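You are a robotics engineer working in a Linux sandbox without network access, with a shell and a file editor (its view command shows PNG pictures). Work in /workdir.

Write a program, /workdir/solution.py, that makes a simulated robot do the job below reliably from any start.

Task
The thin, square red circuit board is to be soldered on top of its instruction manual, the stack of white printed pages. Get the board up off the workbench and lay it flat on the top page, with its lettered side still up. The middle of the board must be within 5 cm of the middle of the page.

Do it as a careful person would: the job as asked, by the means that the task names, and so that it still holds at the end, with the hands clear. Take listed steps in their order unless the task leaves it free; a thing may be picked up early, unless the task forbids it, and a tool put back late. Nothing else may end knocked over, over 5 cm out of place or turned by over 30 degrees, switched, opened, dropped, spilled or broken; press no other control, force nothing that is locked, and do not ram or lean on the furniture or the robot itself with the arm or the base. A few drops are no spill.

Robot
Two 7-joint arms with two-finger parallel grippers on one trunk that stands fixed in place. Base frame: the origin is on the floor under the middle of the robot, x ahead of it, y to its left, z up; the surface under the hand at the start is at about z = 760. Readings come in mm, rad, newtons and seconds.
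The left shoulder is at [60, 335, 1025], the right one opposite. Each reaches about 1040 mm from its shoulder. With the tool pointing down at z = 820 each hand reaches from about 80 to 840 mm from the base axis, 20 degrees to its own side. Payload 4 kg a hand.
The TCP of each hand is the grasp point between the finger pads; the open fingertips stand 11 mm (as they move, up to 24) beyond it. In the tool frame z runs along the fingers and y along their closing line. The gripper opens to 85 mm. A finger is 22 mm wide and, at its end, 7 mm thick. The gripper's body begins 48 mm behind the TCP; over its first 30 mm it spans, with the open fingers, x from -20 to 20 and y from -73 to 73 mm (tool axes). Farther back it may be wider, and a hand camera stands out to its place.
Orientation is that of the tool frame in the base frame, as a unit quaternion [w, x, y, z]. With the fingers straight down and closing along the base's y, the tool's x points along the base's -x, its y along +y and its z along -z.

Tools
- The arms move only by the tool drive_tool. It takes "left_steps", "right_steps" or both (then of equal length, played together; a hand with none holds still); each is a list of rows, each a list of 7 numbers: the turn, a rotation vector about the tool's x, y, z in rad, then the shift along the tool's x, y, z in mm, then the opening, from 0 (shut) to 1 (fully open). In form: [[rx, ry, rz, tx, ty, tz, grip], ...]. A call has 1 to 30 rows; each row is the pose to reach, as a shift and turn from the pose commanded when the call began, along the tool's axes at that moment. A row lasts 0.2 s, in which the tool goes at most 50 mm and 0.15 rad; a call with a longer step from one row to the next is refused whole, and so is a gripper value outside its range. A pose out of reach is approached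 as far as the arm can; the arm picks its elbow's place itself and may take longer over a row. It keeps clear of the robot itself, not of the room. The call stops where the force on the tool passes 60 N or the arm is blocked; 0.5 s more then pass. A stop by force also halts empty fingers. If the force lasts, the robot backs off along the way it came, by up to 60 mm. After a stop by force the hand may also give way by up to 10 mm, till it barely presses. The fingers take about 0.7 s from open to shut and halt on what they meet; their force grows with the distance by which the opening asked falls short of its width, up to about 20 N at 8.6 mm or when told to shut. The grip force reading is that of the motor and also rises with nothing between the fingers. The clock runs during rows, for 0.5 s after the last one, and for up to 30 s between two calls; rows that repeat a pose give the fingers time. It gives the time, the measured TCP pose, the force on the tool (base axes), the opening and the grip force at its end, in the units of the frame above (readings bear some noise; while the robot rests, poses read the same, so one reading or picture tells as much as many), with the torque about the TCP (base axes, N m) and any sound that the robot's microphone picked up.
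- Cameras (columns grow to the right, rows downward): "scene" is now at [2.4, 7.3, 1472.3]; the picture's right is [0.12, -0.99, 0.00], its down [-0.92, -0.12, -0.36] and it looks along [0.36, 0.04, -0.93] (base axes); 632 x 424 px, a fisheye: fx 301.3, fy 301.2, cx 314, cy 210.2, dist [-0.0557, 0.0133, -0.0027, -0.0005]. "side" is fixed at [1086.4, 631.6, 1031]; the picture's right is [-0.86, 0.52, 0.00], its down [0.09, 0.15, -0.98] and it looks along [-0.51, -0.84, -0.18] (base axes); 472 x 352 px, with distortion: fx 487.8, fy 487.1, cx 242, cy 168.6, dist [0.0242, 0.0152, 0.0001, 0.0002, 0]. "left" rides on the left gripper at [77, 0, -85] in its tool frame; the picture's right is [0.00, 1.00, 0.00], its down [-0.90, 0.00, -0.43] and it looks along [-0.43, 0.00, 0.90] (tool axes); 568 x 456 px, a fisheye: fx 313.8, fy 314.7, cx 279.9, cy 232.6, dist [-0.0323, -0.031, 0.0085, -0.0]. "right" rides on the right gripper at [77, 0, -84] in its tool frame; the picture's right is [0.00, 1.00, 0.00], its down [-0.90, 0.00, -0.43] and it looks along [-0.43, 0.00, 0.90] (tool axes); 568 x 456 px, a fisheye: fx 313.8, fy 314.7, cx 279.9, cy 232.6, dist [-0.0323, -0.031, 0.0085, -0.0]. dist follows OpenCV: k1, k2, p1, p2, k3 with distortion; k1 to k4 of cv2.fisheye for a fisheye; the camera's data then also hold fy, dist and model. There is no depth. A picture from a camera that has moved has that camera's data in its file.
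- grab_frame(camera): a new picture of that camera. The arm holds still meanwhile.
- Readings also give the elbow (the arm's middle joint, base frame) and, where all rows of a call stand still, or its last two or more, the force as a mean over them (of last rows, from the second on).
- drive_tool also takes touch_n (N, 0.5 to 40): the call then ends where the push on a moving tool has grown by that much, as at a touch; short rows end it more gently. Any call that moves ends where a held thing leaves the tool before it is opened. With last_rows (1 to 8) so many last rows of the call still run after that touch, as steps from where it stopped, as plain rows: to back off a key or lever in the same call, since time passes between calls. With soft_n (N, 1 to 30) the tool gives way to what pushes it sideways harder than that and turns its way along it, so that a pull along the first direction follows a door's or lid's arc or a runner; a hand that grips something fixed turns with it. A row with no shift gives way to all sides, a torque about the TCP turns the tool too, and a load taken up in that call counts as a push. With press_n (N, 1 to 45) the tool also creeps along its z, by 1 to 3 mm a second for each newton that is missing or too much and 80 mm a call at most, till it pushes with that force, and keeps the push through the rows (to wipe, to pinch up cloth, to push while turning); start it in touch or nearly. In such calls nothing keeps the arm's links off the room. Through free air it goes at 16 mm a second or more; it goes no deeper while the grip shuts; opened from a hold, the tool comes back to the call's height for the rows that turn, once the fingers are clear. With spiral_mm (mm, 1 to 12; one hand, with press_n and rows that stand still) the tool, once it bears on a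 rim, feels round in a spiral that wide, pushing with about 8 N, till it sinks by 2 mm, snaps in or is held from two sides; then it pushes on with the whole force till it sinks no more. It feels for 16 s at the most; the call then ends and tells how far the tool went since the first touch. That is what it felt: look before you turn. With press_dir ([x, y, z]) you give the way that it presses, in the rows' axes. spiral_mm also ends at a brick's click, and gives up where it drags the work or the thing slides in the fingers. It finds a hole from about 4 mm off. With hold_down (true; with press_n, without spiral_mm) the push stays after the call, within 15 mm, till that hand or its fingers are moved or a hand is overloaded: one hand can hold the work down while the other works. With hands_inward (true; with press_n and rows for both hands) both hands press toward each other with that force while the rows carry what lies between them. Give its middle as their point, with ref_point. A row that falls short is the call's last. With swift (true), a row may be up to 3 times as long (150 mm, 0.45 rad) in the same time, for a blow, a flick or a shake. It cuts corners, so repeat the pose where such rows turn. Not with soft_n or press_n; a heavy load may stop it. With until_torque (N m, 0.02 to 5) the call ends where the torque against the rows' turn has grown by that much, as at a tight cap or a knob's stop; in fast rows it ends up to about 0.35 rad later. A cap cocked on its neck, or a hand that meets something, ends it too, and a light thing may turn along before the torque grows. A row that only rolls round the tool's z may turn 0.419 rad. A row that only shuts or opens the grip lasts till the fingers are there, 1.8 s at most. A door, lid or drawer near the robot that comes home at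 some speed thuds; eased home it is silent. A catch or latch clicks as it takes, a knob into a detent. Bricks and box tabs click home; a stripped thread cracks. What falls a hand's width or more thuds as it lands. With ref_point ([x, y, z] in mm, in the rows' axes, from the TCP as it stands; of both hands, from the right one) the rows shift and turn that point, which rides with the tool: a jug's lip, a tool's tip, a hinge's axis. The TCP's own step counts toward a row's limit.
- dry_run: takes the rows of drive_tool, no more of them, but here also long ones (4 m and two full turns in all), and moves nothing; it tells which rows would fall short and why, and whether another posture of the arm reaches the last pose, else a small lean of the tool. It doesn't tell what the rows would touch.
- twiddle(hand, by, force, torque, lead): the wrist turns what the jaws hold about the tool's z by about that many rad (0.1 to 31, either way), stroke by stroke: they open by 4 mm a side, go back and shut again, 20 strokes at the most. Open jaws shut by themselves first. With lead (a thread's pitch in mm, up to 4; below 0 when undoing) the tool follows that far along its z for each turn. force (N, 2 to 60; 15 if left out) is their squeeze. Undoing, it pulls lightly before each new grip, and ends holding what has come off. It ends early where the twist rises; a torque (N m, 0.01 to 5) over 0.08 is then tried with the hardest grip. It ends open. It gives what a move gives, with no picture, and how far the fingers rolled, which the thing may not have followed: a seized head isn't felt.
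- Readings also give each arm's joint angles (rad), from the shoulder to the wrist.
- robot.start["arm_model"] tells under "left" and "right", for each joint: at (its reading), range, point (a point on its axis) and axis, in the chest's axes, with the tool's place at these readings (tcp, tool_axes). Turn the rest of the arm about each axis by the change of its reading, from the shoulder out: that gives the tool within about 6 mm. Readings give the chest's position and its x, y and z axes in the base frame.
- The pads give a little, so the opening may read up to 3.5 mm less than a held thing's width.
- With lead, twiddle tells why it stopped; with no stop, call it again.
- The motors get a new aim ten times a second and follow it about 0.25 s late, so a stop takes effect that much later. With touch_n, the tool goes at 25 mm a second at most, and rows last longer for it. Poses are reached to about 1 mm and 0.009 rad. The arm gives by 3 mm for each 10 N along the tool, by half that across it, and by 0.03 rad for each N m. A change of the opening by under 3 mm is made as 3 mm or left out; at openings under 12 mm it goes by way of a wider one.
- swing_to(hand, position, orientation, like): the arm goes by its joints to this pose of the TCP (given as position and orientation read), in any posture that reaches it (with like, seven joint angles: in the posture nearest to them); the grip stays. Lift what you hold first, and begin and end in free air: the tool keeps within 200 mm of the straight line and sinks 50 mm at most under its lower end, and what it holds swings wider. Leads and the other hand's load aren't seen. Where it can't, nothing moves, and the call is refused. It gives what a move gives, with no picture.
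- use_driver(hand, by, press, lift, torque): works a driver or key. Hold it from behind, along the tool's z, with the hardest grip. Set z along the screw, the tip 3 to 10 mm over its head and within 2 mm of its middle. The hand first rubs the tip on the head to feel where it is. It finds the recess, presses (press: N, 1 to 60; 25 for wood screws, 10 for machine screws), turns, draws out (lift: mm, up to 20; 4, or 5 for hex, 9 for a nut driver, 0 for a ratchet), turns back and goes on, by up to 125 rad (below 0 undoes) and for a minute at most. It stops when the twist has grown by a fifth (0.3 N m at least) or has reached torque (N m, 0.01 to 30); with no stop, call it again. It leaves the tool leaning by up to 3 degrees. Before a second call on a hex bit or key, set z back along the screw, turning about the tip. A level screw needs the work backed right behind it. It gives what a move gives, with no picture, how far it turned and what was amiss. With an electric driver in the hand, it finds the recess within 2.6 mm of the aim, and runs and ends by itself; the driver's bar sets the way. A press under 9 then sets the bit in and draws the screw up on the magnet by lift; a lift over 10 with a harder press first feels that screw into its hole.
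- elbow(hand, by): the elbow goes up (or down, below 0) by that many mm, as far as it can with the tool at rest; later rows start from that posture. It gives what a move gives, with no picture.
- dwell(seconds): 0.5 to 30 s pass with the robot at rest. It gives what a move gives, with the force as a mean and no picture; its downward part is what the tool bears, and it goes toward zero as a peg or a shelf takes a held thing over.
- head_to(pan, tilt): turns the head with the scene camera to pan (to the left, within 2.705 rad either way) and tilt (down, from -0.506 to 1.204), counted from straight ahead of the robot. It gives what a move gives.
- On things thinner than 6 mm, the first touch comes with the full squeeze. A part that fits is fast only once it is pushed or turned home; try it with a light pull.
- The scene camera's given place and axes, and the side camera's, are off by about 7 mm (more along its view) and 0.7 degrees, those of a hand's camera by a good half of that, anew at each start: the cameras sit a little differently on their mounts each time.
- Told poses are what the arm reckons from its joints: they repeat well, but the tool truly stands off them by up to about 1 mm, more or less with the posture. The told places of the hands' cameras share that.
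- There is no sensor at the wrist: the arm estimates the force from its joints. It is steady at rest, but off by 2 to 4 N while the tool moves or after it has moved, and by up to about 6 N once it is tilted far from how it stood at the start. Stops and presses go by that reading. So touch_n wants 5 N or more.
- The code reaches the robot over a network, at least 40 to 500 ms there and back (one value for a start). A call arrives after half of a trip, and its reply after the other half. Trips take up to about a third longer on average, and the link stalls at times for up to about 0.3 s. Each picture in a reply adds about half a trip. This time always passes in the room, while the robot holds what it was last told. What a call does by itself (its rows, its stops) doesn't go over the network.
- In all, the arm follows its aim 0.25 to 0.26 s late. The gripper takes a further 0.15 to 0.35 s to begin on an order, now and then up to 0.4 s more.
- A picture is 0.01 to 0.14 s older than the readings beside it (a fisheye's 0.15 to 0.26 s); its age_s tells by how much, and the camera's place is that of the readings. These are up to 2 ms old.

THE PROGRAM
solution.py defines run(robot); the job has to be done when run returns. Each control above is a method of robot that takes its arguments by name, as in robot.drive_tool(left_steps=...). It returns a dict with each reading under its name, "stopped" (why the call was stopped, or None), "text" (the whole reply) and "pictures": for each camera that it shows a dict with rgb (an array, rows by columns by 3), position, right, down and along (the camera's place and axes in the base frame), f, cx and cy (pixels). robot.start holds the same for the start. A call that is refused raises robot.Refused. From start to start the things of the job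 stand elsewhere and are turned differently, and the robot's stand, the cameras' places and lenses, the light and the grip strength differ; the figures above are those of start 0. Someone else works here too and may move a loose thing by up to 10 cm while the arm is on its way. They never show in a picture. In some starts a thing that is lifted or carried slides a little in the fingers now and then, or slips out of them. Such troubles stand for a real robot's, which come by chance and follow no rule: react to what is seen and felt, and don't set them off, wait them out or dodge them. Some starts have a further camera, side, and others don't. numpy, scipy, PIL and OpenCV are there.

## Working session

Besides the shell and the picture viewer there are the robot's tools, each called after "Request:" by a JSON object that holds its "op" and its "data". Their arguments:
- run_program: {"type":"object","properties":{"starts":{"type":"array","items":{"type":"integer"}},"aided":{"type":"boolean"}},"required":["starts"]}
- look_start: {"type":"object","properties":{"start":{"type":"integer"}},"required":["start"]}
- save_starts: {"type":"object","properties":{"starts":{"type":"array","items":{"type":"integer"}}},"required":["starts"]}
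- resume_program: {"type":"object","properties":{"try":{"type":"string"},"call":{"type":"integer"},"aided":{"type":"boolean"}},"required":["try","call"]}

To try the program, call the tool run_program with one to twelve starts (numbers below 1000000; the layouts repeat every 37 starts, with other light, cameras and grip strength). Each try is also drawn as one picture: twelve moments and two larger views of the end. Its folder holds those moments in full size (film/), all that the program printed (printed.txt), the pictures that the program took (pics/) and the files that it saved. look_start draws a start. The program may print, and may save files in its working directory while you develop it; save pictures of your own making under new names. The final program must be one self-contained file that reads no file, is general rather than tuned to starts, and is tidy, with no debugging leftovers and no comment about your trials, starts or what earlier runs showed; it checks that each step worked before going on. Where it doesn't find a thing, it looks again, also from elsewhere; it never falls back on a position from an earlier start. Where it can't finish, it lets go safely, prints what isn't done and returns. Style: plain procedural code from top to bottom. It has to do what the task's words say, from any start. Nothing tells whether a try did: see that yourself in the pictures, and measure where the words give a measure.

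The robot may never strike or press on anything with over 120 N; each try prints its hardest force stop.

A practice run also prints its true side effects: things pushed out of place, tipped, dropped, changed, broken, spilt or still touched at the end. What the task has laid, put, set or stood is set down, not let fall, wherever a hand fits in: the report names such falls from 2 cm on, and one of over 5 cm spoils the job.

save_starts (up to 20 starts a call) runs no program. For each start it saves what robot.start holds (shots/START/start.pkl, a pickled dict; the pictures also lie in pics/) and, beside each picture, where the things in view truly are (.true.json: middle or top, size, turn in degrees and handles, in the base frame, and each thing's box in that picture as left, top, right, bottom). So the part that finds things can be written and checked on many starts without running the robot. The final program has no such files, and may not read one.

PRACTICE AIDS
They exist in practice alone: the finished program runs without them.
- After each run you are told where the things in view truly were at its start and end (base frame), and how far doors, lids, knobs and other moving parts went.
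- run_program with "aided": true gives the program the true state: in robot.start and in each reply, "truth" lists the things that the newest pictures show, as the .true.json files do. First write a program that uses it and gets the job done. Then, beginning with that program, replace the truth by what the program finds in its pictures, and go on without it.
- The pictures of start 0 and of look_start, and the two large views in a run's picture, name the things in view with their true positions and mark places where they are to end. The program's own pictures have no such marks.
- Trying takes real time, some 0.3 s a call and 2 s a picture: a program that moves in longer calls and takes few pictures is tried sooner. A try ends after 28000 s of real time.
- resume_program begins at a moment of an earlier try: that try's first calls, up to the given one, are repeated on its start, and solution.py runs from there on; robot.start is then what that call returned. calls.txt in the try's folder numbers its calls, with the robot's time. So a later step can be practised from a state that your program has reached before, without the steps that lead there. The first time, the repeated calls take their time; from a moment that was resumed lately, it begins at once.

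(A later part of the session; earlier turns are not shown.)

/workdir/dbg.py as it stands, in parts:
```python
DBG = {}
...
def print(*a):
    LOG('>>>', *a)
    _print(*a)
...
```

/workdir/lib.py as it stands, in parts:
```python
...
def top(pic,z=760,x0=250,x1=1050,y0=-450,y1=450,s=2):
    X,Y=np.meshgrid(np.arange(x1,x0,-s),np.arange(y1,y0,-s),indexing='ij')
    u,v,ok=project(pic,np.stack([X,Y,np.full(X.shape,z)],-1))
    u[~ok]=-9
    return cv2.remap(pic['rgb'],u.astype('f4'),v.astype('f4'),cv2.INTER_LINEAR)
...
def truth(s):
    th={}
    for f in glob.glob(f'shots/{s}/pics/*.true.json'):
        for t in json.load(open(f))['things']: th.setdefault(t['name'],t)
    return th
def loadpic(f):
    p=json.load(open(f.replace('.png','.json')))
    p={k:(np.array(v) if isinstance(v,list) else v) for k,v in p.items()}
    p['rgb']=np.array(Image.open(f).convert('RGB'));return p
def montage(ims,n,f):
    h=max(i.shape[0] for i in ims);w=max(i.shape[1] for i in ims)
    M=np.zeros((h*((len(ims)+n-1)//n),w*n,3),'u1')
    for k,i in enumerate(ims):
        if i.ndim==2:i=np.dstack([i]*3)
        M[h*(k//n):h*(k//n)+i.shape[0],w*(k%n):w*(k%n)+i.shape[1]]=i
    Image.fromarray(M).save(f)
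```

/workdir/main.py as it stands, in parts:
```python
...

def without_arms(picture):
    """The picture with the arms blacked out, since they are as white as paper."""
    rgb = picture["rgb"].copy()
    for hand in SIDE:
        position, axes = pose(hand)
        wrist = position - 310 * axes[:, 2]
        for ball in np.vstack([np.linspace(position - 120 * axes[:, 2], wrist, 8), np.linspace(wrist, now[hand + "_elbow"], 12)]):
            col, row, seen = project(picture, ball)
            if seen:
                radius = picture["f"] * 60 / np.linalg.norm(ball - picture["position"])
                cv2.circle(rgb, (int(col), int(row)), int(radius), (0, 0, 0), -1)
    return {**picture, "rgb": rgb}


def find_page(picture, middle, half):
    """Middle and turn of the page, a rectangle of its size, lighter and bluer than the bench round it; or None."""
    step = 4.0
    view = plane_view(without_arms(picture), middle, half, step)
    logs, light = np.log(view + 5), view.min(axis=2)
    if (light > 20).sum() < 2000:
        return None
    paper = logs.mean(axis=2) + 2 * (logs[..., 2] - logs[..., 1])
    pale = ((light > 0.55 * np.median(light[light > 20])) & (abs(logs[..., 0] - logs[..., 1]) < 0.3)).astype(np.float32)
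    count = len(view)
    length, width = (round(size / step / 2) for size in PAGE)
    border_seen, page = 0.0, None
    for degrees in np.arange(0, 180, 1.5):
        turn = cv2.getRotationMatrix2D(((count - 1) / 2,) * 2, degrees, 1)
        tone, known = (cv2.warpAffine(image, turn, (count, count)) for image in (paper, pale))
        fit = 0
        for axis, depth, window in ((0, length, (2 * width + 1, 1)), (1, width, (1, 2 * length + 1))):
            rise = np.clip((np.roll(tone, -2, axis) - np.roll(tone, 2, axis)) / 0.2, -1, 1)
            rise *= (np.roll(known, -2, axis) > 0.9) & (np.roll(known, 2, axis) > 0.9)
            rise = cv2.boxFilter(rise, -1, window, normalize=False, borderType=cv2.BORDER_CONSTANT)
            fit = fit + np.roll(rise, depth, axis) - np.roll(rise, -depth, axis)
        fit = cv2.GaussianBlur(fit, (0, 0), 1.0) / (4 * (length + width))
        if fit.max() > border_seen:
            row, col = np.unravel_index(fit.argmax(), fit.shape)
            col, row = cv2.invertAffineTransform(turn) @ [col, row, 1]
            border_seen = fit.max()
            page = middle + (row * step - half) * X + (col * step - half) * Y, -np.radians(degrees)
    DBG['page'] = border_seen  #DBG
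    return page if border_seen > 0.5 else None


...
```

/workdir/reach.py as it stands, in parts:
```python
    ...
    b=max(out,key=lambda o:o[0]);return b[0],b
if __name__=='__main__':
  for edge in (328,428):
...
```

Request:
{"op": "run_program", "data": {"starts": [19,1,18,5,22,20,21,24], "aided": true}}

```text
start 19: the program ran to its end; ended at 147 s after 78 calls; force stops 0; side effects: none; picture: runs/013_start19/film.png
truly, at the start (base frame, mm): heater board middle [529.0, -182.0, 761.0], turned -98.0 degrees; stack of printed pages middle [795.0, -10.0, 762.0], turned -178.0 degrees; brass wool tip cleaner middle [685.0, -345.0, 781.0], turned -90.0 degrees; iron rest middle [740.0, -265.0, 793.0], turned -90.0 degrees; solder wick reel middle [683.0, -456.0, 764.0], turned -80.0 degrees; piece of solder wire middle [705.0, -145.0, 760.0], turned -2.0 degrees; solder reel middle [771.0, -191.0, 774.0], turned -168.0 degrees; flux jar lid middle [700.0, -570.0, 792.0], turned -90.0 degrees; flux jar middle [700.0, -570.0, 777.0], turned -90.0 degrees; three-pin header middle [689.0, 175.0, 766.0], turned 31.0 degrees; two-pin header middle [686.0, 223.0, 766.0], turned -43.0 degrees; black parts tray middle [700.0, 200.0, 768.0], turned -90.0 degrees; two-pin header middle [714.0, 175.0, 766.0], turned -90.0 degrees; three-pin header middle [711.0, 197.0, 766.0], turned -6.0 degrees; hot plate switch middle [676.0, -640.0, 812.0], slid to 0.0 (shut 0.0, open 12.0); two-pin header middle [711.0, 226.0, 766.0], turned -80.0 degrees
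truly, at the end (base frame, mm): heater board middle [799.0, -19.0, 766.0], turned -125.0 degrees; stack of printed pages middle [795.0, -10.0, 762.0], turned -178.0 degrees; tweezer leg middle [498.0, 432.0, 765.0], turned to -0.0 degrees (shut 0.0, open 4.0); brass wool tip cleaner middle [685.0, -345.0, 781.0], turned -90.0 degrees; black test lead middle [680.0, 358.0, 766.0]; red test lead middle [699.0, 366.0, 768.0]; solder wick reel middle [683.0, -456.0, 764.0], turned -80.0 degrees; two-pin header middle [686.0, 223.0, 766.0], turned -43.0 degrees; two-pin header middle [711.0, 226.0, 766.0], turned -80.0 degrees; black parts tray middle [700.0, 200.0, 768.0], turned -90.0 degrees; three-pin header middle [689.0, 175.0, 766.0], turned 31.0 degrees; iron rest middle [740.0, -265.0, 793.0], turned -90.0 degrees; three-pin header middle [711.0, 197.0, 766.0], turned -6.0 degrees; two-pin header middle [714.0, 175.0, 766.0], turned -90.0 degrees; flux jar lid middle [700.0, -570.0, 792.0], turned -90.0 degrees; piece of solder wire middle [705.0, -145.0, 760.0], turned -2.0 degrees
truly, parts that move: hot plate switch slides from 0 (shut) to 12 (open) mm: 0 at the start, 0 to 0 on the way, 0 at the end; tweezer leg turns from 0 (shut) to 4 (open) degrees: -0 at the start, -0 to -0 on the way, -0 at the end; near clip jaw turns from 0 (shut) to 22 (open) degrees: -0 at the start, -0 to -0 on the way, -0 at the end; near crocodile clip turns from -70 (shut) to 70 (open) degrees: -0 at the start, -0 to -0 on the way, -0 at the end; near arm link turns from -60 (shut) to 60 (open) degrees: -0 at the start, -0 to -0 on the way, -0 at the end; cross bar turns from -90 (shut) to 90 (open) degrees: 0 at the start, 0 to 0 on the way, 0 at the end
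The board lies on the middle of the top page.

start 1: the program ran to its end; ended at 149 s after 78 calls; force stops 0; side effects: none; picture: runs/013_start1/film.png
truly, at the start (base frame, mm): heater board middle [464.0, 216.0, 761.0], turned 163.0 degrees; stack of printed pages middle [795.0, -10.0, 762.0], turned -178.0 degrees; black test lead middle [680.0, 358.0, 766.0]; red test lead middle [699.0, 366.0, 768.0]; black parts tray middle [700.0, 200.0, 768.0], turned -90.0 degrees; three-pin header middle [689.0, 175.0, 766.0], turned 31.0 degrees; tweezers middle [502.0, 442.0, 765.0], turned -90.0 degrees; tweezer leg middle [498.0, 432.0, 765.0], turned to -0.0 degrees (shut 0.0, open 4.0); three-pin header middle [711.0, 197.0, 766.0], turned -6.0 degrees; piece of solder wire middle [705.0, -145.0, 760.0], turned -2.0 degrees; black test probe middle [815.0, 300.0, 766.0], turned 180.0 degrees; red test probe middle [815.0, 335.0, 766.0], turned 180.0 degrees; iron rest middle [740.0, -265.0, 793.0], turned -90.0 degrees; brass wool tip cleaner middle [685.0, -345.0, 781.0], turned -90.0 degrees; solder reel middle [771.0, -191.0, 774.0], turned -168.0 degrees; instruction page middle [792.0, -11.0, 765.0], its own corners [[927.0, 102.0, 765.0], [648.0, 91.0, 765.0], [657.0, -125.0, 765.0], [936.0, -114.0, 765.0]], 100% lying open
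truly, at the end (base frame, mm): heater board middle [795.0, -22.0, 766.0], turned 125.0 degrees; stack of printed pages middle [795.0, -10.0, 762.0], turned -178.0 degrees; tweezer leg middle [498.0, 432.0, 765.0], turned to -0.0 degrees (shut 0.0, open 4.0); tweezers middle [502.0, 442.0, 765.0], turned -90.0 degrees; brass wool tip cleaner middle [685.0, -345.0, 781.0], turned -90.0 degrees; black test lead middle [680.0, 358.0, 766.0]; red test lead middle [699.0, 366.0, 768.0]; solder wick reel middle [683.0, -456.0, 764.0], turned -80.0 degrees; two-pin header middle [686.0, 223.0, 766.0], turned -43.0 degrees; two-pin header middle [711.0, 226.0, 766.0], turned -80.0 degrees; black parts tray middle [700.0, 200.0, 768.0], turned -90.0 degrees; three-pin header middle [689.0, 175.0, 766.0], turned 31.0 degrees; iron rest middle [740.0, -265.0, 793.0], turned -90.0 degrees; three-pin header middle [711.0, 197.0, 766.0], turned -6.0 degrees; two-pin header middle [714.0, 175.0, 766.0], turned -90.0 degrees; flux jar lid middle [700.0, -570.0, 792.0], turned -90.0 degrees
truly, parts that move: tweezer leg turns from 0 (shut) to 4 (open) degrees: -0 at the start, -0 to -0 on the way, -0 at the end; hot plate switch slides from 0 (shut) to 12 (open) mm: 0 at the start, 0 to 0 on the way, 0 at the end; near clip jaw turns from 0 (shut) to 22 (open) degrees: -0 at the start, -0 to -0 on the way, -0 at the end; near crocodile clip turns from -70 (shut) to 70 (open) degrees: -0 at the start, -0 to -0 on the way, -0 at the end; near arm link turns from -60 (shut) to 60 (open) degrees: -0 at the start, -0 to -0 on the way, -0 at the end; cross bar turns from -90 (shut) to 90 (open) degrees: 0 at the start, 0 to 0 on the way, 0 at the end; magnifier arm turns from -50 (shut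) to 50 (open) degrees: -0 at the start, -0 to -0 on the way, -0 at the end
The board lies on the middle of the top page.

start 18: the program ran to its end; ended at 155 s after 87 calls; force stops 0; side effects: none; picture: runs/013_start18/film.png
truly, at the start (base frame, mm): heater board middle [379.0, -70.0, 761.0], turned 67.0 degrees; stack of printed pages middle [689.0, 13.0, 762.0], turned 175.0 degrees; three-pin header middle [639.0, 175.0, 766.0], turned 31.0 degrees; two-pin header middle [636.0, 223.0, 766.0], turned -43.0 degrees; brass wool tip cleaner middle [635.0, -345.0, 781.0], turned -90.0 degrees; black parts tray middle [650.0, 200.0, 768.0], turned -90.0 degrees; three-pin header middle [661.0, 197.0, 766.0], turned -6.0 degrees; two-pin header middle [664.0, 175.0, 766.0], turned -90.0 degrees; two-pin header middle [661.0, 226.0, 766.0], turned -80.0 degrees; iron rest middle [690.0, -265.0, 793.0], turned -90.0 degrees; piece of solder wire middle [655.0, -145.0, 760.0], turned -2.0 degrees; black test lead middle [630.0, 358.0, 766.0]; solder wick reel middle [633.0, -456.0, 764.0], turned -80.0 degrees; red test lead middle [649.0, 366.0, 768.0]; instruction page middle [686.0, 11.0, 765.0], its own corners [[834.0, 108.0, 765.0], [555.0, 129.0, 765.0], [539.0, -86.0, 765.0], [817.0, -107.0, 765.0]], 100% lying open; instruction page middle [693.0, 9.0, 765.0], its own corners [[841.0, 105.0, 765.0], [562.0, 128.0, 765.0], [545.0, -87.0, 765.0], [823.0, -110.0, 765.0]], 100% lying open
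truly, at the end (base frame, mm): heater board middle [690.0, -1.0, 766.0], turned 56.0 degrees; stack of printed pages middle [689.0, 12.0, 762.0], turned 175.0 degrees; tweezers middle [452.0, 442.0, 765.0], turned -90.0 degrees; tweezer leg middle [448.0, 432.0, 765.0], turned to -0.0 degrees (shut 0.0, open 4.0); brass wool tip cleaner middle [635.0, -345.0, 781.0], turned -90.0 degrees; black test lead middle [630.0, 358.0, 766.0]; red test lead middle [649.0, 366.0, 768.0]; solder wick reel middle [633.0, -456.0, 764.0], turned -80.0 degrees; two-pin header middle [636.0, 223.0, 766.0], turned -43.0 degrees; two-pin header middle [661.0, 226.0, 766.0], turned -80.0 degrees; iron rest middle [690.0, -265.0, 793.0], turned -90.0 degrees; black parts tray middle [650.0, 200.0, 768.0], turned -90.0 degrees; three-pin header middle [639.0, 175.0, 766.0], turned 31.0 degrees; three-pin header middle [661.0, 197.0, 766.0], turned -6.0 degrees; two-pin header middle [664.0, 175.0, 766.0], turned -90.0 degrees; piece of solder wire middle [655.0, -145.0, 760.0], turned -2.0 degrees
truly, parts that move: tweezer leg turns from 0 (shut) to 4 (open) degrees: -0 at the start, -0 to -0 on the way, -0 at the end; hot plate switch slides from 0 (shut) to 12 (open) mm: 0 at the start, 0 to 0 on the way, 0 at the end; near arm link turns from -60 (shut) to 60 (open) degrees: -0 at the start, -0 to -0 on the way, -0 at the end; near crocodile clip turns from -70 (shut) to 70 (open) degrees: -0 at the start, -0 to -0 on the way, -0 at the end
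The board lies on the middle of the top page.

start 5: the program ran to its end; ended at 273 s after 221 calls; force stops 0; side effects: none; picture: runs/013_start5/film.png
truly, at the start (base frame, mm): heater board middle [487.0, 98.0, 761.0], turned 21.0 degrees; stack of printed pages middle [795.0, -10.0, 762.0], turned -178.0 degrees; piece of solder wire middle [705.0, -145.0, 760.0], turned -2.0 degrees; brass wool tip cleaner middle [685.0, -345.0, 781.0], turned -90.0 degrees; tweezer leg middle [498.0, 432.0, 765.0], turned to -0.0 degrees (shut 0.0, open 4.0); tweezers middle [502.0, 442.0, 765.0], turned -90.0 degrees; iron rest middle [740.0, -265.0, 793.0], turned -90.0 degrees; two-pin header middle [686.0, 223.0, 766.0], turned -43.0 degrees; black test lead middle [680.0, 358.0, 766.0]; three-pin header middle [689.0, 175.0, 766.0], turned 31.0 degrees; black parts tray middle [700.0, 200.0, 768.0], turned -90.0 degrees; red test lead middle [699.0, 366.0, 768.0]; three-pin header middle [711.0, 197.0, 766.0], turned -6.0 degrees; solder wick reel middle [683.0, -456.0, 764.0], turned -80.0 degrees; solder reel middle [771.0, -191.0, 774.0], turned -168.0 degrees; instruction page middle [792.0, -11.0, 765.0], its own corners [[927.0, 102.0, 765.0], [648.0, 91.0, 765.0], [657.0, -125.0, 765.0], [936.0, -114.0, 765.0]], 100% lying open
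truly, at the end (base frame, mm): heater board middle [640.0, 17.0, 765.0], turned 36.0 degrees; stack of printed pages middle [795.0, -10.0, 762.0], turned -178.0 degrees; tweezer leg middle [498.0, 432.0, 765.0], turned to -0.0 degrees (shut 0.0, open 4.0); tweezers middle [502.0, 442.0, 765.0], turned -90.0 degrees; brass wool tip cleaner middle [685.0, -345.0, 781.0], turned -90.0 degrees; black test lead middle [680.0, 358.0, 766.0]; red test lead middle [699.0, 366.0, 768.0]; solder wick reel middle [683.0, -456.0, 764.0], turned -80.0 degrees; two-pin header middle [686.0, 223.0, 766.0], turned -43.0 degrees; black parts tray middle [700.0, 200.0, 768.0], turned -90.0 degrees; three-pin header middle [689.0, 175.0, 766.0], turned 31.0 degrees; iron rest middle [740.0, -265.0, 793.0], turned -90.0 degrees; three-pin header middle [711.0, 197.0, 766.0], turned -6.0 degrees; two-pin header middle [714.0, 175.0, 766.0], turned -90.0 degrees; flux jar lid middle [700.0, -570.0, 792.0], turned -90.0 degrees; piece of solder wire middle [705.0, -145.0, 760.0], turned -2.0 degrees
truly, parts that move: tweezer leg turns from 0 (shut) to 4 (open) degrees: -0 at the start, -0 to -0 on the way, -0 at the end; near clip jaw turns from 0 (shut) to 22 (open) degrees: -0 at the start, -0 to -0 on the way, -0 at the end; near crocodile clip turns from -70 (shut) to 70 (open) degrees: -0 at the start, -0 to -0 on the way, -0 at the end; near arm link turns from -60 (shut) to 60 (open) degrees: -0 at the start, -0 to -0 on the way, -0 at the end
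Setback: the manual is not to be seen
Setback: the manual is not to be seen
Setback: the manual is not to be seen
Setback: the manual is not to be seen
Setback: the manual is not to be seen
Setback: the manual is not to be seen
Setback: the manual is not to be seen
Setback: the manual is not to be seen
Setback: the manual is not to be seen
Not done: the board does not lie on the middle of the top page.

start 22: the program ran to its end; ended at 317 s after 155 calls; force stops 0; side effects: none; picture: runs/013_start22/film.png
truly, at the start (base frame, mm): heater board middle [553.0, 176.0, 761.0], turned -175.0 degrees; stack of printed pages middle [795.0, 40.0, 762.0], turned -178.0 degrees; two-pin header middle [686.0, 273.0, 766.0], turned -43.0 degrees; three-pin header middle [689.0, 225.0, 766.0], turned 31.0 degrees; black parts tray middle [700.0, 250.0, 768.0], turned -90.0 degrees; two-pin header middle [711.0, 276.0, 766.0], turned -80.0 degrees; three-pin header middle [711.0, 247.0, 766.0], turned -6.0 degrees; two-pin header middle [714.0, 225.0, 766.0], turned -90.0 degrees; black test lead middle [680.0, 408.0, 766.0]; tweezers middle [502.0, 492.0, 765.0], turned -90.0 degrees; tweezer leg middle [498.0, 482.0, 765.0], turned to -0.0 degrees (shut 0.0, open 4.0); red test lead middle [699.0, 416.0, 768.0]; piece of solder wire middle [705.0, -95.0, 760.0], turned -2.0 degrees; brass wool tip cleaner middle [685.0, -295.0, 781.0], turned -90.0 degrees; iron rest middle [740.0, -215.0, 793.0], turned -90.0 degrees; black test probe middle [815.0, 350.0, 766.0], turned 180.0 degrees
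truly, at the end (base frame, mm): heater board middle [791.0, 43.0, 766.0], turned -145.0 degrees; stack of printed pages middle [795.0, 40.0, 762.0], turned -178.0 degrees; three-pin header middle [689.0, 225.0, 766.0], turned 31.0 degrees; black parts tray middle [700.0, 250.0, 768.0], turned -90.0 degrees; two-pin header middle [714.0, 225.0, 766.0], turned -90.0 degrees; two-pin header middle [686.0, 273.0, 766.0], turned -43.0 degrees; three-pin header middle [711.0, 247.0, 766.0], turned -6.0 degrees; two-pin header middle [711.0, 276.0, 766.0], turned -80.0 degrees; black test lead middle [680.0, 408.0, 766.0]; red test lead middle [699.0, 416.0, 768.0]; black test probe middle [815.0, 350.0, 766.0], turned 180.0 degrees; instruction page middle [792.0, 37.0, 765.0], its own corners [[925.0, 153.0, 765.0], [646.0, 136.0, 765.0], [659.0, -79.0, 765.0], [938.0, -62.0, 765.0]], 100% lying open; red test probe middle [815.0, 385.0, 766.0], turned 180.0 degrees; instruction page middle [798.0, 36.0, 765.0], its own corners [[932.0, 151.0, 765.0], [653.0, 136.0, 765.0], [665.0, -79.0, 765.0], [944.0, -64.0, 765.0]], 100% lying open; near crocodile clip middle [912.0, 173.0, 844.0], turned to -0.0 degrees (shut -70.0, open 70.0); near clip jaw middle [916.0, 169.0, 855.0], turned to -0.0 degrees (shut 0.0, open 22.0)
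truly, parts that move: tweezer leg turns from 0 (shut) to 4 (open) degrees: -0 at the start, -0 to -0 on the way, -0 at the end; hot plate switch slides from 0 (shut) to 12 (open) mm: 0 at the start, 0 to 0 on the way, 0 at the end; near clip jaw turns from 0 (shut) to 22 (open) degrees: -0 at the start, -0 to -0 on the way, -0 at the end; near crocodile clip turns from -70 (shut) to 70 (open) degrees: -0 at the start, -0 to -0 on the way, -0 at the end; near arm link turns from -60 (shut) to 60 (open) degrees: -0 at the start, -0 to -0 on the way, -0 at the end; cross bar turns from -90 (shut) to 90 (open) degrees: 0 at the start, 0 to 0 on the way, 0 at the end
The board lies on the middle of the top page.

start 20: the program ran to its end; ended at 229 s after 130 calls; force stops 0; side effects: none; picture: runs/013_start20/film.png
truly, at the start (base frame, mm): heater board middle [521.0, 155.0, 761.0], turned 94.0 degrees; stack of printed pages middle [795.0, -60.0, 762.0], turned -178.0 degrees; tweezers middle [502.0, 392.0, 765.0], turned -90.0 degrees; tweezer leg middle [498.0, 382.0, 765.0], turned to -0.0 degrees (shut 0.0, open 4.0); black test lead middle [680.0, 308.0, 766.0]; red test lead middle [699.0, 316.0, 768.0]; piece of solder wire middle [705.0, -195.0, 760.0], turned -2.0 degrees; black parts tray middle [700.0, 150.0, 768.0], turned -90.0 degrees; three-pin header middle [689.0, 125.0, 766.0], turned 31.0 degrees; red test probe middle [815.0, 285.0, 766.0], turned 180.0 degrees; multimeter dial middle [822.0, 380.0, 798.0], turned to 0.0 degrees (shut 0.0, open 135.0); black test probe middle [815.0, 250.0, 766.0], turned 180.0 degrees; iron rest middle [740.0, -315.0, 793.0], turned -90.0 degrees; brass wool tip cleaner middle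 [685.0, -395.0, 781.0], turned -90.0 degrees; multimeter middle [830.0, 380.0, 782.0], turned -90.0 degrees; solder reel middle [771.0, -241.0, 774.0], turned -168.0 degrees
truly, at the end (base frame, mm): heater board middle [796.0, -56.0, 766.0], turned 126.0 degrees; stack of printed pages middle [795.0, -60.0, 762.0], turned -178.0 degrees; black parts tray middle [700.0, 150.0, 768.0], turned -90.0 degrees; black test lead middle [680.0, 308.0, 766.0]; red test lead middle [699.0, 316.0, 768.0]; black test probe middle [815.0, 250.0, 766.0], turned 180.0 degrees; instruction page middle [792.0, -62.0, 765.0], its own corners [[926.0, 52.0, 765.0], [647.0, 40.0, 765.0], [657.0, -176.0, 765.0], [936.0, -164.0, 765.0]], 100% lying open; red test probe middle [815.0, 285.0, 766.0], turned 180.0 degrees; near crocodile clip middle [912.0, 73.0, 844.0], turned to -0.0 degrees (shut -70.0, open 70.0); instruction page middle [798.0, -63.0, 765.0], its own corners [[934.0, 50.0, 765.0], [655.0, 40.0, 765.0], [662.0, -176.0, 765.0], [941.0, -166.0, 765.0]], 100% lying open; near clip jaw middle [916.0, 69.0, 855.0], turned to -0.0 degrees (shut 0.0, open 22.0); near arm link middle [917.0, 85.0, 822.0], turned to -0.0 degrees (shut -60.0, open 60.0); piece of solder wire middle [705.0, -195.0, 760.0], turned -2.0 degrees; solder reel middle [771.0, -241.0, 774.0], turned -168.0 degrees; tweezers middle [502.0, 392.0, 765.0], turned -90.0 degrees; tweezer leg middle [498.0, 382.0, 765.0], turned to -0.0 degrees (shut 0.0, open 4.0)
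truly, parts that move: tweezer leg turns from 0 (shut) to 4 (open) degrees: -0 at the start, -0 to -0 on the way, -0 at the end; multimeter dial turns from 0 (shut) to 135 (open) degrees: 0 at the start, 0 to 0 on the way, 0 at the end; near clip jaw turns from 0 (shut) to 22 (open) degrees: -0 at the start, -0 to -0 on the way, -0 at the end; near crocodile clip turns from -70 (shut) to 70 (open) degrees: -0 at the start, -0 to -0 on the way, -0 at the end; near arm link turns from -60 (shut) to 60 (open) degrees: -0 at the start, -0 to -0 on the way, -0 at the end; cross bar turns from -90 (shut) to 90 (open) degrees: 0 at the start, 0 to 0 on the way, 0 at the end; magnifier arm turns from -50 (shut) to 50 (open) degrees: -0 at the start, -0 to -0 on the way, -0 at the end
The board lies on the middle of the top page.

start 21: the program ran to its end; ended at 238 s after 111 calls; force stops 0; side effects: none; picture: runs/013_start21/film.png
truly, at the start (base frame, mm): heater board middle [508.0, 57.0, 761.0], turned 86.0 degrees; stack of printed pages middle [795.0, 40.0, 762.0], turned -178.0 degrees; brass wool tip cleaner middle [685.0, -295.0, 781.0], turned -90.0 degrees; tweezer leg middle [498.0, 482.0, 765.0], turned to -0.0 degrees (shut 0.0, open 4.0); piece of solder wire middle [705.0, -95.0, 760.0], turned -2.0 degrees; tweezers middle [502.0, 492.0, 765.0], turned -90.0 degrees; iron rest middle [740.0, -215.0, 793.0], turned -90.0 degrees; black parts tray middle [700.0, 250.0, 768.0], turned -90.0 degrees; black test lead middle [680.0, 408.0, 766.0]; red test lead middle [699.0, 416.0, 768.0]; solder wick reel middle [683.0, -406.0, 764.0], turned -80.0 degrees; solder reel middle [771.0, -141.0, 774.0], turned -168.0 degrees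; black test probe middle [815.0, 350.0, 766.0], turned 180.0 degrees; red test probe middle [815.0, 385.0, 766.0], turned 180.0 degrees
truly, at the end (base frame, mm): heater board middle [797.0, 51.0, 766.0], turned 126.0 degrees; stack of printed pages middle [795.0, 40.0, 762.0], turned -178.0 degrees; tweezer leg middle [498.0, 482.0, 765.0], turned to -0.0 degrees (shut 0.0, open 4.0); tweezers middle [502.0, 492.0, 765.0], turned -90.0 degrees; brass wool tip cleaner middle [685.0, -295.0, 781.0], turned -90.0 degrees; black test lead middle [680.0, 408.0, 766.0]; solder wick reel middle [683.0, -406.0, 764.0], turned -80.0 degrees; two-pin header middle [686.0, 273.0, 766.0], turned -43.0 degrees; red test lead middle [699.0, 416.0, 768.0]; black parts tray middle [700.0, 250.0, 768.0], turned -90.0 degrees; two-pin header middle [711.0, 276.0, 766.0], turned -80.0 degrees; flux jar lid middle [700.0, -520.0, 792.0], turned -90.0 degrees; flux jar middle [700.0, -520.0, 777.0], turned -90.0 degrees; iron rest middle [740.0, -215.0, 793.0], turned -90.0 degrees; black test probe middle [815.0, 350.0, 766.0], turned 180.0 degrees; red test probe middle [815.0, 385.0, 766.0], turned 180.0 degrees
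truly, parts that move: tweezer leg turns from 0 (shut) to 4 (open) degrees: -0 at the start, -0 to -0 on the way, -0 at the end; hot plate switch slides from 0 (shut) to 12 (open) mm: 0 at the start, 0 to 0 on the way, 0 at the end; hot plate dial turns from 0 (shut) to 240 (open) degrees: 0 at the start, 0 to 0 on the way, 0 at the end; near crocodile clip turns from -70 (shut) to 70 (open) degrees: -0 at the start, -0 to -0 on the way, -0 at the end; near clip jaw turns from 0 (shut) to 22 (open) degrees: -0 at the start, -0 to -0 on the way, -0 at the end; multimeter dial turns from 0 (shut) to 135 (open) degrees: 0 at the start, 0 to 0 on the way, 0 at the end; near arm link turns from -60 (shut) to 60 (open) degrees: -0 at the start, -0 to -0 on the way, -0 at the end; cross bar turns from -90 (shut) to 90 (open) degrees: 0 at the start, 0 to 0 on the way, 0 at the end
The board lies on the middle of the top page.

start 24: the program ran to its end; ended at 497 s after 222 calls; force stops 0; side effects: none; picture: runs/013_start24/film.png
truly, at the start (base frame, mm): heater board middle [481.0, -171.0, 761.0], turned -2.0 degrees; stack of printed pages middle [845.0, -10.0, 762.0], turned -178.0 degrees; brass wool tip cleaner middle [735.0, -345.0, 781.0], turned -90.0 degrees; solder wick reel middle [733.0, -456.0, 764.0], turned -80.0 degrees; three-pin header middle [739.0, 175.0, 766.0], turned 31.0 degrees; black parts tray middle [750.0, 200.0, 768.0], turned -90.0 degrees; three-pin header middle [761.0, 197.0, 766.0], turned -6.0 degrees; two-pin header middle [761.0, 226.0, 766.0], turned -80.0 degrees; iron rest middle [790.0, -265.0, 793.0], turned -90.0 degrees; flux jar lid middle [750.0, -570.0, 792.0], turned -90.0 degrees;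 flux jar middle [750.0, -570.0, 777.0], turned -90.0 degrees; hot plate switch middle [726.0, -640.0, 812.0], slid to 0.0 (shut 0.0, open 12.0); piece of solder wire middle [755.0, -145.0, 760.0], turned -2.0 degrees; black test lead middle [730.0, 358.0, 766.0]; instruction page middle [842.0, -11.0, 765.0], its own corners [[977.0, 102.0, 765.0], [698.0, 91.0, 765.0], [707.0, -125.0, 765.0], [986.0, -114.0, 765.0]], 100% lying open; tweezer leg middle [548.0, 432.0, 765.0], turned to -0.0 degrees (shut 0.0, open 4.0)
truly, at the end (base frame, mm): heater board middle [835.0, -9.0, 766.0], turned -31.0 degrees; stack of printed pages middle [845.0, -10.0, 762.0], turned -178.0 degrees; piece of solder wire middle [755.0, -145.0, 760.0], turned -2.0 degrees; iron rest middle [790.0, -265.0, 793.0], turned -90.0 degrees; brass wool tip cleaner middle [735.0, -345.0, 781.0], turned -90.0 degrees; solder reel middle [821.0, -191.0, 774.0], turned -168.0 degrees; instruction page middle [839.0, -12.0, 766.0], its own corners [[978.0, 98.0, 765.0], [698.0, 94.0, 765.0], [701.0, -121.0, 765.0], [980.0, -118.0, 765.0]], 100% lying open; instruction page middle [846.0, -13.0, 765.0], its own corners [[985.0, 96.0, 765.0], [706.0, 94.0, 765.0], [707.0, -122.0, 765.0], [987.0, -120.0, 765.0]], 100% lying open; three-pin header middle [739.0, 175.0, 766.0], turned 31.0 degrees; solder wick reel middle [733.0, -456.0, 764.0], turned -80.0 degrees; three-pin header middle [761.0, 197.0, 766.0], turned -6.0 degrees; black parts tray middle [750.0, 200.0, 768.0], turned -90.0 degrees; two-pin header middle [736.0, 223.0, 766.0], turned -43.0 degrees; two-pin header middle [761.0, 226.0, 766.0], turned -80.0 degrees; near clip jaw middle [966.0, 119.0, 855.0], turned to -0.0 degrees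 (shut 0.0, open 22.0); soldering iron middle [970.0, -234.0, 771.0], turned -90.0 degrees
truly, parts that move: hot plate switch slides from 0 (shut) to 12 (open) mm: 0 at the start, 0 to 0 on the way, 0 at the end; tweezer leg turns from 0 (shut) to 4 (open) degrees: -0 at the start, -0 to -0 on the way, -0 at the end; hot plate dial turns from 0 (shut) to 240 (open) degrees: 0 at the start, 0 to 0 on the way, 0 at the end; near clip jaw turns from 0 (shut) to 22 (open) degrees: -0 at the start, -0 to -0 on the way, -0 at the end; near crocodile clip turns from -70 (shut) to 70 (open) degrees: -0 at the start, -0 to -0 on the way, -0 at the end; near arm link turns from -60 (shut) to 60 (open) degrees: -0 at the start, -0 to -0 on the way, -0 at the end; cross bar turns from -90 (shut) to 90 (open) degrees: 0 at the start, 0 to 0 on the way, 0 at the end; magnifier arm turns from -50 (shut) to 50 (open) degrees: -0 at the start, -0 to -0 on the way, -0 at the end
Setback: the board has slipped out of the fingers
The board lies on the middle of the top page.
```

```bash
cd /workdir && grep -E "# page|OFFSET|>>>" runs/013_start5/log.txt | cut -c1-150 | head -26; for s in 22 20 21 24; do echo == $s; grep -E "OFFSET|peek|# page (left|right)|>>>|stopped in|reach" runs/013_start$s/log.txt | sed -n '/OFFSET/,$p' | grep -v touch_n | cut -c1-200; done; python3 -c "
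from lib import *
fs=sorted(glob.glob('runs/013_start5/pics/*.png'))
print([f[20:-4] for f in fs][:45])
"
```

```text
   # page scene None {'page': 0.44} ([487.0, 98.0, 761.0], 21.0, 0, [760.0, 762.0])
   # page left None {'page': 0.3} ([487.0, 98.0, 761.0], 21.0, 0, [760.0, 762.0])
   # page right err [-4.4  1.3  3. ] true [795.0, -10.0, 762.0] -178.0 [] {'page': 0.53}
OFFSET (-150, 20)
   # page right None {'inhand': array([-29.6,   0.4,  38. ])} ([535.0, 111.0, 800.0], 21.0, 25, [778.0, 822.0])
   # page right None {'inhand': array([-28.5,  -0.8,  38.4])} ([642.0, 14.0, 804.0], 36.0, 25, [782.0, 826.0])
   # page right err [ 3.9 -6.4  3. ] true [795.0, -10.0, 762.0] -178.0 [[794.0, -12.0], [801.0, -13.0]] {}
   # page scene None {'page': 0.43} ([640.0, 17.0, 765.0], 36.0, 3, [760.0, 770.0])
   # page left None {'page': 0.29} ([640.0, 17.0, 765.0], 36.0, 3, [760.0, 770.0])
   # page right None {'page': 0.46} ([640.0, 17.0, 765.0], 36.0, 3, [760.0, 770.0])
   # page scene None {'page': 0.47} ([640.0, 17.0, 765.0], 36.0, 3, [760.0, 770.0])
   # page scene None {'page': 0.41} ([640.0, 17.0, 765.0], 36.0, 3, [760.0, 770.0])
   # page scene None {'page': 0.43} ([640.0, 17.0, 765.0], 36.0, 3, [760.0, 770.0])
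   # page left None {'page': 0.3} ([640.0, 17.0, 765.0], 36.0, 3, [760.0, 770.0])
   # page right None {'page': 0.45} ([640.0, 17.0, 765.0], 36.0, 3, [760.0, 770.0])
   # page scene None {'page': 0.47} ([640.0, 17.0, 765.0], 36.0, 3, [760.0, 770.0])
   # page scene None {'page': 0.41} ([640.0, 17.0, 765.0], 36.0, 3, [760.0, 770.0])
>>> Setback: the manual is not to be seen
   # page scene None {'page': 0.44} ([640.0, 17.0, 765.0], 36.0, 3, [760.0, 770.0])
   # page left None {'page': 0.3} ([640.0, 17.0, 765.0], 36.0, 3, [760.0, 770.0])
   # page right None {'page': 0.46} ([640.0, 17.0, 765.0], 36.0, 3, [760.0, 770.0])
   # page scene None {'page': 0.46} ([640.0, 17.0, 765.0], 36.0, 3, [760.0, 770.0])
   # page scene None {'page': 0.41} ([640.0, 17.0, 765.0], 36.0, 3, [760.0, 770.0])
   # page scene None {'page': 0.44} ([640.0, 17.0, 765.0], 36.0, 3, [760.0, 770.0])
   # page left None {'page': 0.29} ([640.0, 17.0, 765.0], 36.0, 3, [760.0, 770.0])
   # page right None {'page': 0.46} ([640.0, 17.0, 765.0], 36.0, 3, [760.0, 770.0])
== 22
OFFSET (-185, 60)
   # page right None {'inhand': array([-26. ,  -0.3,  39.7])} ([533.0, 178.0, 802.0], -160.0, 25, [780.0, 824.0])
   # page right None {'inhand': array([-25. ,   0.1,  39.2])} ([607.0, 82.0, 799.0], -145.0, 25, [778.0, 821.0])
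   # page right err [-1.9 -4.2  3. ] true [795.0, 40.0, 762.0] -178.0 [[793.0, 38.0]] {}
   # page right err [-1.9 -4.2  3. ] true [795.0, 40.0, 762.0] -178.0 [[793.0, 38.0], [800.0, 37.0]] {}
   # peek scene None {} ([579.0, 84.0, 761.0], -145.0, 0, [760.0, 762.0])
   # page right err [-2.3 -3.9  3. ] true [795.0, 40.0, 762.0] -178.0 [[792.0, 38.0], [799.0, 37.0]] {}
   # peek scene None {} ([494.0, 101.0, 761.0], -145.0, 0, [760.0, 762.0])
   # page right err [-6.3 -4.2  3. ] true [795.0, 40.0, 762.0] -178.0 [[791.0, 38.0], [798.0, 37.0]] {'page': 0.91, 'inhand': array([-27.3,  -0.4,  40.4])}
   # page right err [-6.3 -4.2  3. ] true [795.0, 40.0, 762.0] -178.0 [[791.0, 38.0], [798.0, 37.0]] {'page': 0.71, 'inhand': array([-27.1,  -0.8,  40.1])}
   # page right err [-6.3 -4.2  3. ] true [795.0, 40.0, 762.0] -178.0 [[792.0, 37.0], [798.0, 36.0]] {}
>>> The board lies on the middle of the top page.
== 20
OFFSET (-195, 80)
   # page right None {'inhand': array([-27.6,  -0.2,  40.4])} ([534.0, 126.0, 801.0], 110.0, 25, [779.0, 823.0])
   # page right None {'inhand': array([-27.4,   0.5,  40.3])} ([593.0, 28.0, 803.0], 125.0, 25, [781.0, 825.0])
   # page right err [4.8 0.  3. ] true [795.0, -60.0, 762.0] -178.0 [[792.0, -61.0], [799.0, -63.0]] {}
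   # page right err [4.8 0.  3. ] true [795.0, -60.0, 762.0] -178.0 [[792.0, -61.0], [799.0, -63.0]] {}
   # peek scene None {} ([510.0, 61.0, 761.0], 126.0, 0, [760.0, 762.0])
86 drive l 13 {'press_n': 10.0} t 160.9 [415.8, 380.6, 782.8] F [0.9, -0.4, 0.6] g 49.9 0.0 q [-0.6, 0.7, -0.6, 2.1, 0.7, 0.6, 2.0] ez 1355 stopped in row 10 (left hand): the held thing left the tool;
88 drive l 4 {} t 165.1 [416.9, 404.5, 790.3] F [0.5, -0.3, -0.3] g 49.9 0.0 q [-0.7, 0.7, -0.6, 2.1, 0.7, 0.6, 2.0] ez 1358 stopped in row 4 (left hand): the held thing left the tool; the commanded p
96 drive l 4 {} t 176.2 [400.4, 404.0, 788.9] F [1.7, -0.1, -1.6] g 49.9 0.0 q [-0.7, 0.6, -0.6, 2.2, 0.7, 0.6, 2.0] ez 1363 stopped in row 4 (left hand): the held thing left the tool; the commanded p
   # page right err [4.8 0.  3. ] true [795.0, -60.0, 762.0] -178.0 [[791.0, -62.0], [798.0, -63.0]] {'page': 0.96, 'inhand': array([-27.2,  -0.1,  40.3])}
   # page right err [4.8 0.  3. ] true [795.0, -60.0, 762.0] -178.0 [[791.0, -62.0], [798.0, -63.0]] {'page': 0.73, 'inhand': array([-26.2,   0.7,  40.3])}
   # page right err [4.8 0.  3. ] true [795.0, -60.0, 762.0] -178.0 [[792.0, -62.0], [798.0, -63.0]] {}
>>> The board lies on the middle of the top page.
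== 21
OFFSET (-135, 60)
   # page right None {'inhand': array([-26.3,   0. ,  40.1])} ([532.0, 206.0, 802.0], 108.0, 25, [780.0, 824.0])
   # page right None {'inhand': array([-24.6,  -0.3,  40. ])} ([678.0, 114.0, 803.0], 123.0, 25, [780.0, 825.0])
   # page right err [-3.  -4.1  3. ] true [795.0, 40.0, 762.0] -178.0 [[792.0, 38.0], [799.0, 37.0]] {}
   # page right err [-3. -4.  3.] true [795.0, 40.0, 762.0] -178.0 [[792.0, 38.0], [799.0, 37.0]] {}
   # peek scene None {} ([798.0, 50.0, 766.0], 126.0, 0, [765.0, 767.0])
>>> The board lies on the middle of the top page.
== 24
OFFSET (-175, 40)
   # page left None {'inhand': array([-27.1,   0.1,  38.5])} ([582.0, -146.0, 801.0], -20.0, 25, [778.0, 823.0])
   # page left None {'inhand': array([-25.4,   1.1,  42.6])} ([678.0, -44.0, 800.0], -31.0, 25, [776.0, 823.0])
   # page left err [-2.4  4.1  3. ] true [845.0, -10.0, 762.0] -178.0 [[842.0, -12.0], [848.0, -13.0]] {}
   # page left err [-2.4  4.1  3. ] true [845.0, -10.0, 762.0] -178.0 [[842.0, -12.0], [848.0, -13.0]] {}
   # peek scene None {} ([642.0, -62.0, 763.0], -39.0, 2, [760.0, 766.0])
   # page left err [-2.4  4.2  3. ] true [845.0, -10.0, 762.0] -178.0 [[841.0, -12.0], [847.0, -13.0]] {}
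   # peek scene None {} ([565.0, -81.0, 761.0], -39.0, 0, [760.0, 762.0])
120 drive r 11 {'press_n': 10.0} t 279.4 [480.5, -395.4, 782.3] F [-1.5, 0.6, -0.8] g 50.6 0.0 q [-0.6, 0.8, -0.6, 1.9, 0.7, 0.7, 2.1] ez 1331 stopped in row 10 (right hand): the held thing left the t
138 drive r 4 {} t 313.2 [454.2, -397.0, 787.1] F [-1.2, 1.7, 0.4] g 49.9 0.1 q [-0.6, 0.7, -0.6, 2.0, 0.7, 0.7, 2.1] ez 1343 stopped in row 3 (right hand): the held thing left the tool; the commanded
157 drive r 18 {} t 354.4 [562.6, -166.7, 816.9] F [-1.2, -1.9, -1.9] g 0.0 34.6 q [-0.6, 1.1, -0.6, 1.9, -1.3, 0.6, -1.9] ez 1212 stopped in row 16 (right hand): the held thing left the tool; the com
>>> Setback: the board has slipped out of the fingers
   # page left err [-6.4  4.   3. ] true [845.0, -10.0, 762.0] -178.0 [[839.0, -12.0], [846.0, -13.0]] {'page': 0.85, 'inhand': array([-27.3,  -0. ,  40.8])}
   # page left err [-6.4  4.   3. ] true [845.0, -10.0, 762.0] -178.0 [[839.0, -12.0], [846.0, -13.0]] {'page': 0.64, 'inhand': array([-26.8,   0.8,  43.2])}
   # page left err [-2.4  4.1  3. ] true [845.0, -10.0, 762.0] -178.0 [[839.0, -12.0], [846.0, -13.0]] {}
>>> The board lies on the middle of the top page.
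['/000_left', '/000_right', '/000_scene', '/000_side', '/005_scene', '/006_scene', '/007_left', '/008_right', '/010_left', '/014_left', '/024_left', '/028_left', '/034_left', '/037_left', '/039_scene', '/043_scene', '/046_scene', '/048_scene', '/052_scene', '/054_right', '/057_right', '/059_scene', '/071_right', '/076_scene', '/077_scene', '/078_left', '/079_right', '/081_scene', '/083_scene', '/085_scene', '/086_left', '/087_right', '/089_scene', '/091_scene', '/092_scene', '/094_scene', '/095_scene', '/096_left', '/097_right', '/099_scene', '/101_scene', '/103_scene', '/104_left', '/105_right', '/107_scene']
```

```bash
cd /workdir && python3 -c "
from lib import *
ims=[]
for f in ['006_scene','007_left','008_right','077_scene','079_right','071_right']:
    p=loadpic('runs/013_start5/pics/'+f+'.png'); im=top(p,z=765,x0=500,x1=1100,y0=-320,y1=300,s=1.4).copy()
    cv2.putText(im,f,(5,20),0,0.7,(0,255,255),2); ims.append(im)
montage(ims,3,'m.png')
"; grep -h "# page scene err" runs/00[89]*/log.txt runs/01[23]*/log.txt 2>/dev/null | grep -o "'page': [0-9.]*" | sort | uniq -c | head -40; ls runs/009_start10
```

```text
      1 'page': 0.52
      1 'page': 0.68
      2 'page': 0.71
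      2 'page': 0.73
      5 'page': 0.74
      5 'page': 0.75
      1 'page': 0.76
      1 'page': 0.77
      4 'page': 0.79
      5 'page': 0.8
      1 'page': 0.81
      1 'page': 0.82
      2 'page': 0.83
      4 'page': 0.84
      1 'page': 0.89
      2 'page': 0.91
      6 'page': 0.92
      1 'page': 0.93
      2 'page': 0.94
      1 'page': 0.97
      2 'page': 0.98
calls.txt
film
film.png
log.txt
pics
printed.txt
solution.py
```

View /workdir/m.png

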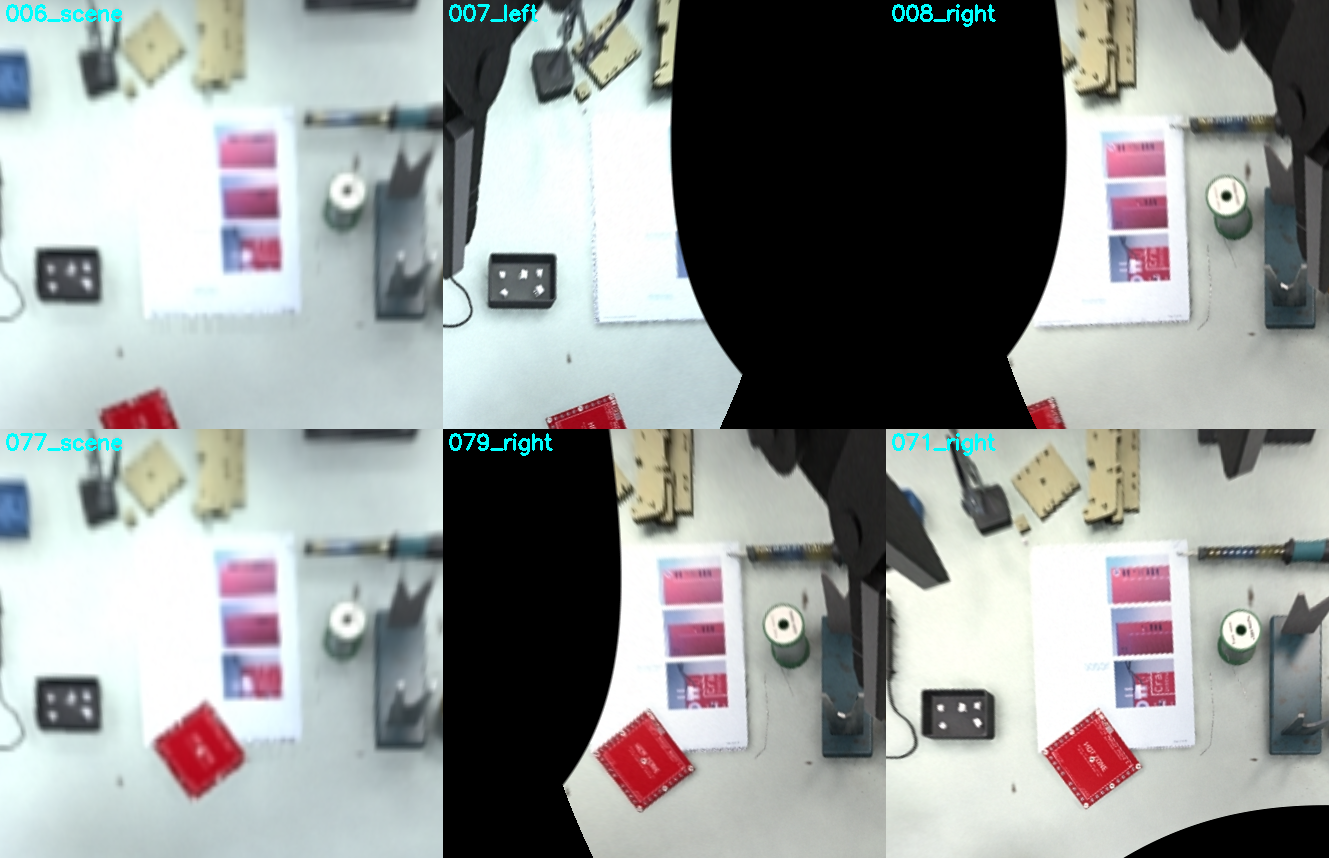

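```bash
cd /workdir && cat > evalpage.py <<'E'
import sys,re,os
from lib import *
from multiprocessing import Pool
src=open('main.py').read()
def make(scale):
    s=src.replace("/ 0.2, -1, 1)",f"/ {scale}, -1, 1)").replace("        if fit.max() > border_seen:\n","        DBG['maps'].append((degrees,turn,fit))\n        if fit.max() > border_seen:\n")
    G={'DBG':{}}; exec(s,G); G['without_arms']=lambda p:p; return G
Gs={k:make(k) for k in (0.2,0.12,0.07)}
def one(a):
    run,f=a; s=int(run.split('start')[1])%37
    t=np.array(truth(s)['stack of printed pages']['centre'])
    p=loadpic(f); out=[]
    for k,G in Gs.items():
        G['DBG']['maps']=[]
        G['find_page'](p,np.array([650,0,765.]),600)
        tr=fa=0
        for d,turn,fit in G['DBG']['maps']:
            c,r=turn@[(t[1]+600)/4,(t[0]-650+600)/4,1]
            R,C=np.mgrid[:fit.shape[0],:fit.shape[1]]
            near=np.hypot(R-r,C-c)*4<50
            tr=max(tr,fit[near].max()); fa=max(fa,fit[~near].max())
        out.append((round(float(tr),2),round(float(fa),2)))
    return run,out
if __name__=='__main__':
    jobs=[];seen=set()
    for run in sorted(os.listdir('runs'),reverse=True):
        s=run.split('start')[1]
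        fs=sorted(glob.glob(f'runs/{run}/pics/00[3-7]_scene.png'))
        if s in seen or not fs or int(run[:3])<8 or int(run[:3]) in (10,11): continue
        seen.add(s); jobs.append((run,fs[-1]))
    for r in Pool(6).map(one,jobs): print(*r)
E
nproc; OMP_NUM_THREADS=1 python3 evalpage.py
```

```text
2
013_start5 [(0.44, 0.43), (0.58, 0.49), (0.66, 0.51)]
013_start24 [(0.8, 0.45), (0.95, 0.53), (1.0, 0.57)]
013_start22 [(0.98, 0.5), (1.0, 0.53), (1.01, 0.61)]
013_start21 [(0.91, 0.58), (0.98, 0.63), (1.0, 0.67)]
013_start20 [(0.92, 0.51), (0.98, 0.54), (1.0, 0.58)]
013_start19 [(0.83, 0.46), (0.97, 0.54), (1.0, 0.57)]
013_start18 [(0.94, 0.53), (1.0, 0.6), (1.01, 0.67)]
013_start1 [(0.92, 0.61), (0.99, 0.67), (1.0, 0.73)]
012_start10 [(0.75, 0.67), (0.88, 0.76), (0.96, 0.81)]
009_start9 [(0.95, 0.54), (1.0, 0.57), (1.01, 0.62)]
009_start8 [(0.98, 0.51), (1.0, 0.55), (1.01, 0.61)]
009_start7 [(0.85, 0.59), (0.95, 0.66), (0.99, 0.72)]
009_start6 [(0.81, 0.58), (0.93, 0.67), (0.98, 0.75)]
009_start2 [(0.88, 0.55), (0.97, 0.6), (0.99, 0.64)]
009_start17 [(0.9, 0.65), (0.98, 0.74), (1.0, 0.81)]
009_start15 [(0.88, 0.51), (0.97, 0.56), (1.0, 0.62)]
009_start14 [(0.94, 0.5), (0.99, 0.55), (1.01, 0.61)]
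009_start13 [(0.97, 0.47), (1.0, 0.51), (1.01, 0.59)]
009_start12 [(0.82, 0.62), (0.94, 0.72), (0.98, 0.79)]
009_start11 [(0.83, 0.59), (0.93, 0.69), (0.98, 0.77)]
008_start3 [(0.97, 0.52), (1.0, 0.55), (1.01, 0.6)]
008_start16 [(0.83, 0.52), (0.95, 0.61), (0.99, 0.68)]
```

```bash
cd /workdir && cat > evalpage2.py <<'E'
from evalpage import *
G=Gs[0.2]
ims=[]
for run in ['013_start5','012_start10','009_start17','009_start12','013_start1','009_start11']:
    s=int(run.split('start')[1]); t=np.array(truth(s)['stack of printed pages']['centre'])
    p=loadpic(sorted(glob.glob(f'runs/{run}/pics/00[3-7]_scene.png'))[-1])
    G['DBG']['maps']=[]; G['find_page'](p,np.array([650,0,765.]),600)
    best=(0,)
    for d,turn,fit in G['DBG']['maps']:
        c,r=turn@[(t[1]+600)/4,(t[0]-650+600)/4,1]
        R,C=np.mgrid[:fit.shape[0],:fit.shape[1]]
        f=fit*(np.hypot(R-r,C-c)*4>50)
        if f.max()>best[0]:
            row,col=np.unravel_index(f.argmax(),f.shape); col,row=cv2.invertAffineTransform(turn)@[col,row,1]
            best=(f.max(),50+row*4,col*4-600,-d)
    print(run,np.round(best,2),t)
    im=top(p,z=765,x0=300,x1=1150,y0=-500,y1=500,s=2.2).copy()
    b=cv2.boxPoints(((best[1],best[2]),(280,216),best[3]))
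    cv2.polylines(im,[np.int32(np.c_[(500-b[:,1])/2.2,(1150-b[:,0])/2.2])],True,(0,200,0),1); ims.append(im)
montage(ims,3,'m.png')
E
python3 evalpage2.py
```

```text
013_start5 [ 4.30e-01  5.02e+02  4.60e+02 -9.00e+01] [795. -10. 762.]
012_start10 [ 6.7000e-01  8.9559e+02 -5.7590e+01 -1.7850e+02] [845. -59. 762.]
009_start17 [ 6.5000e-01  8.9429e+02  7.9000e-01 -1.7700e+02] [845. -10. 762.]
009_start12 [ 6.2000e-01  8.4322e+02  5.8190e+01 -1.7700e+02] [795.  41. 762.]
013_start1 [ 6.1000e-01  8.4667e+02 -2.2860e+01 -1.7850e+02] [795. -10. 762.]
009_start11 [ 5.900e-01  7.793e+02 -2.913e+01 -7.500e+00] [729. -39. 762.]
```

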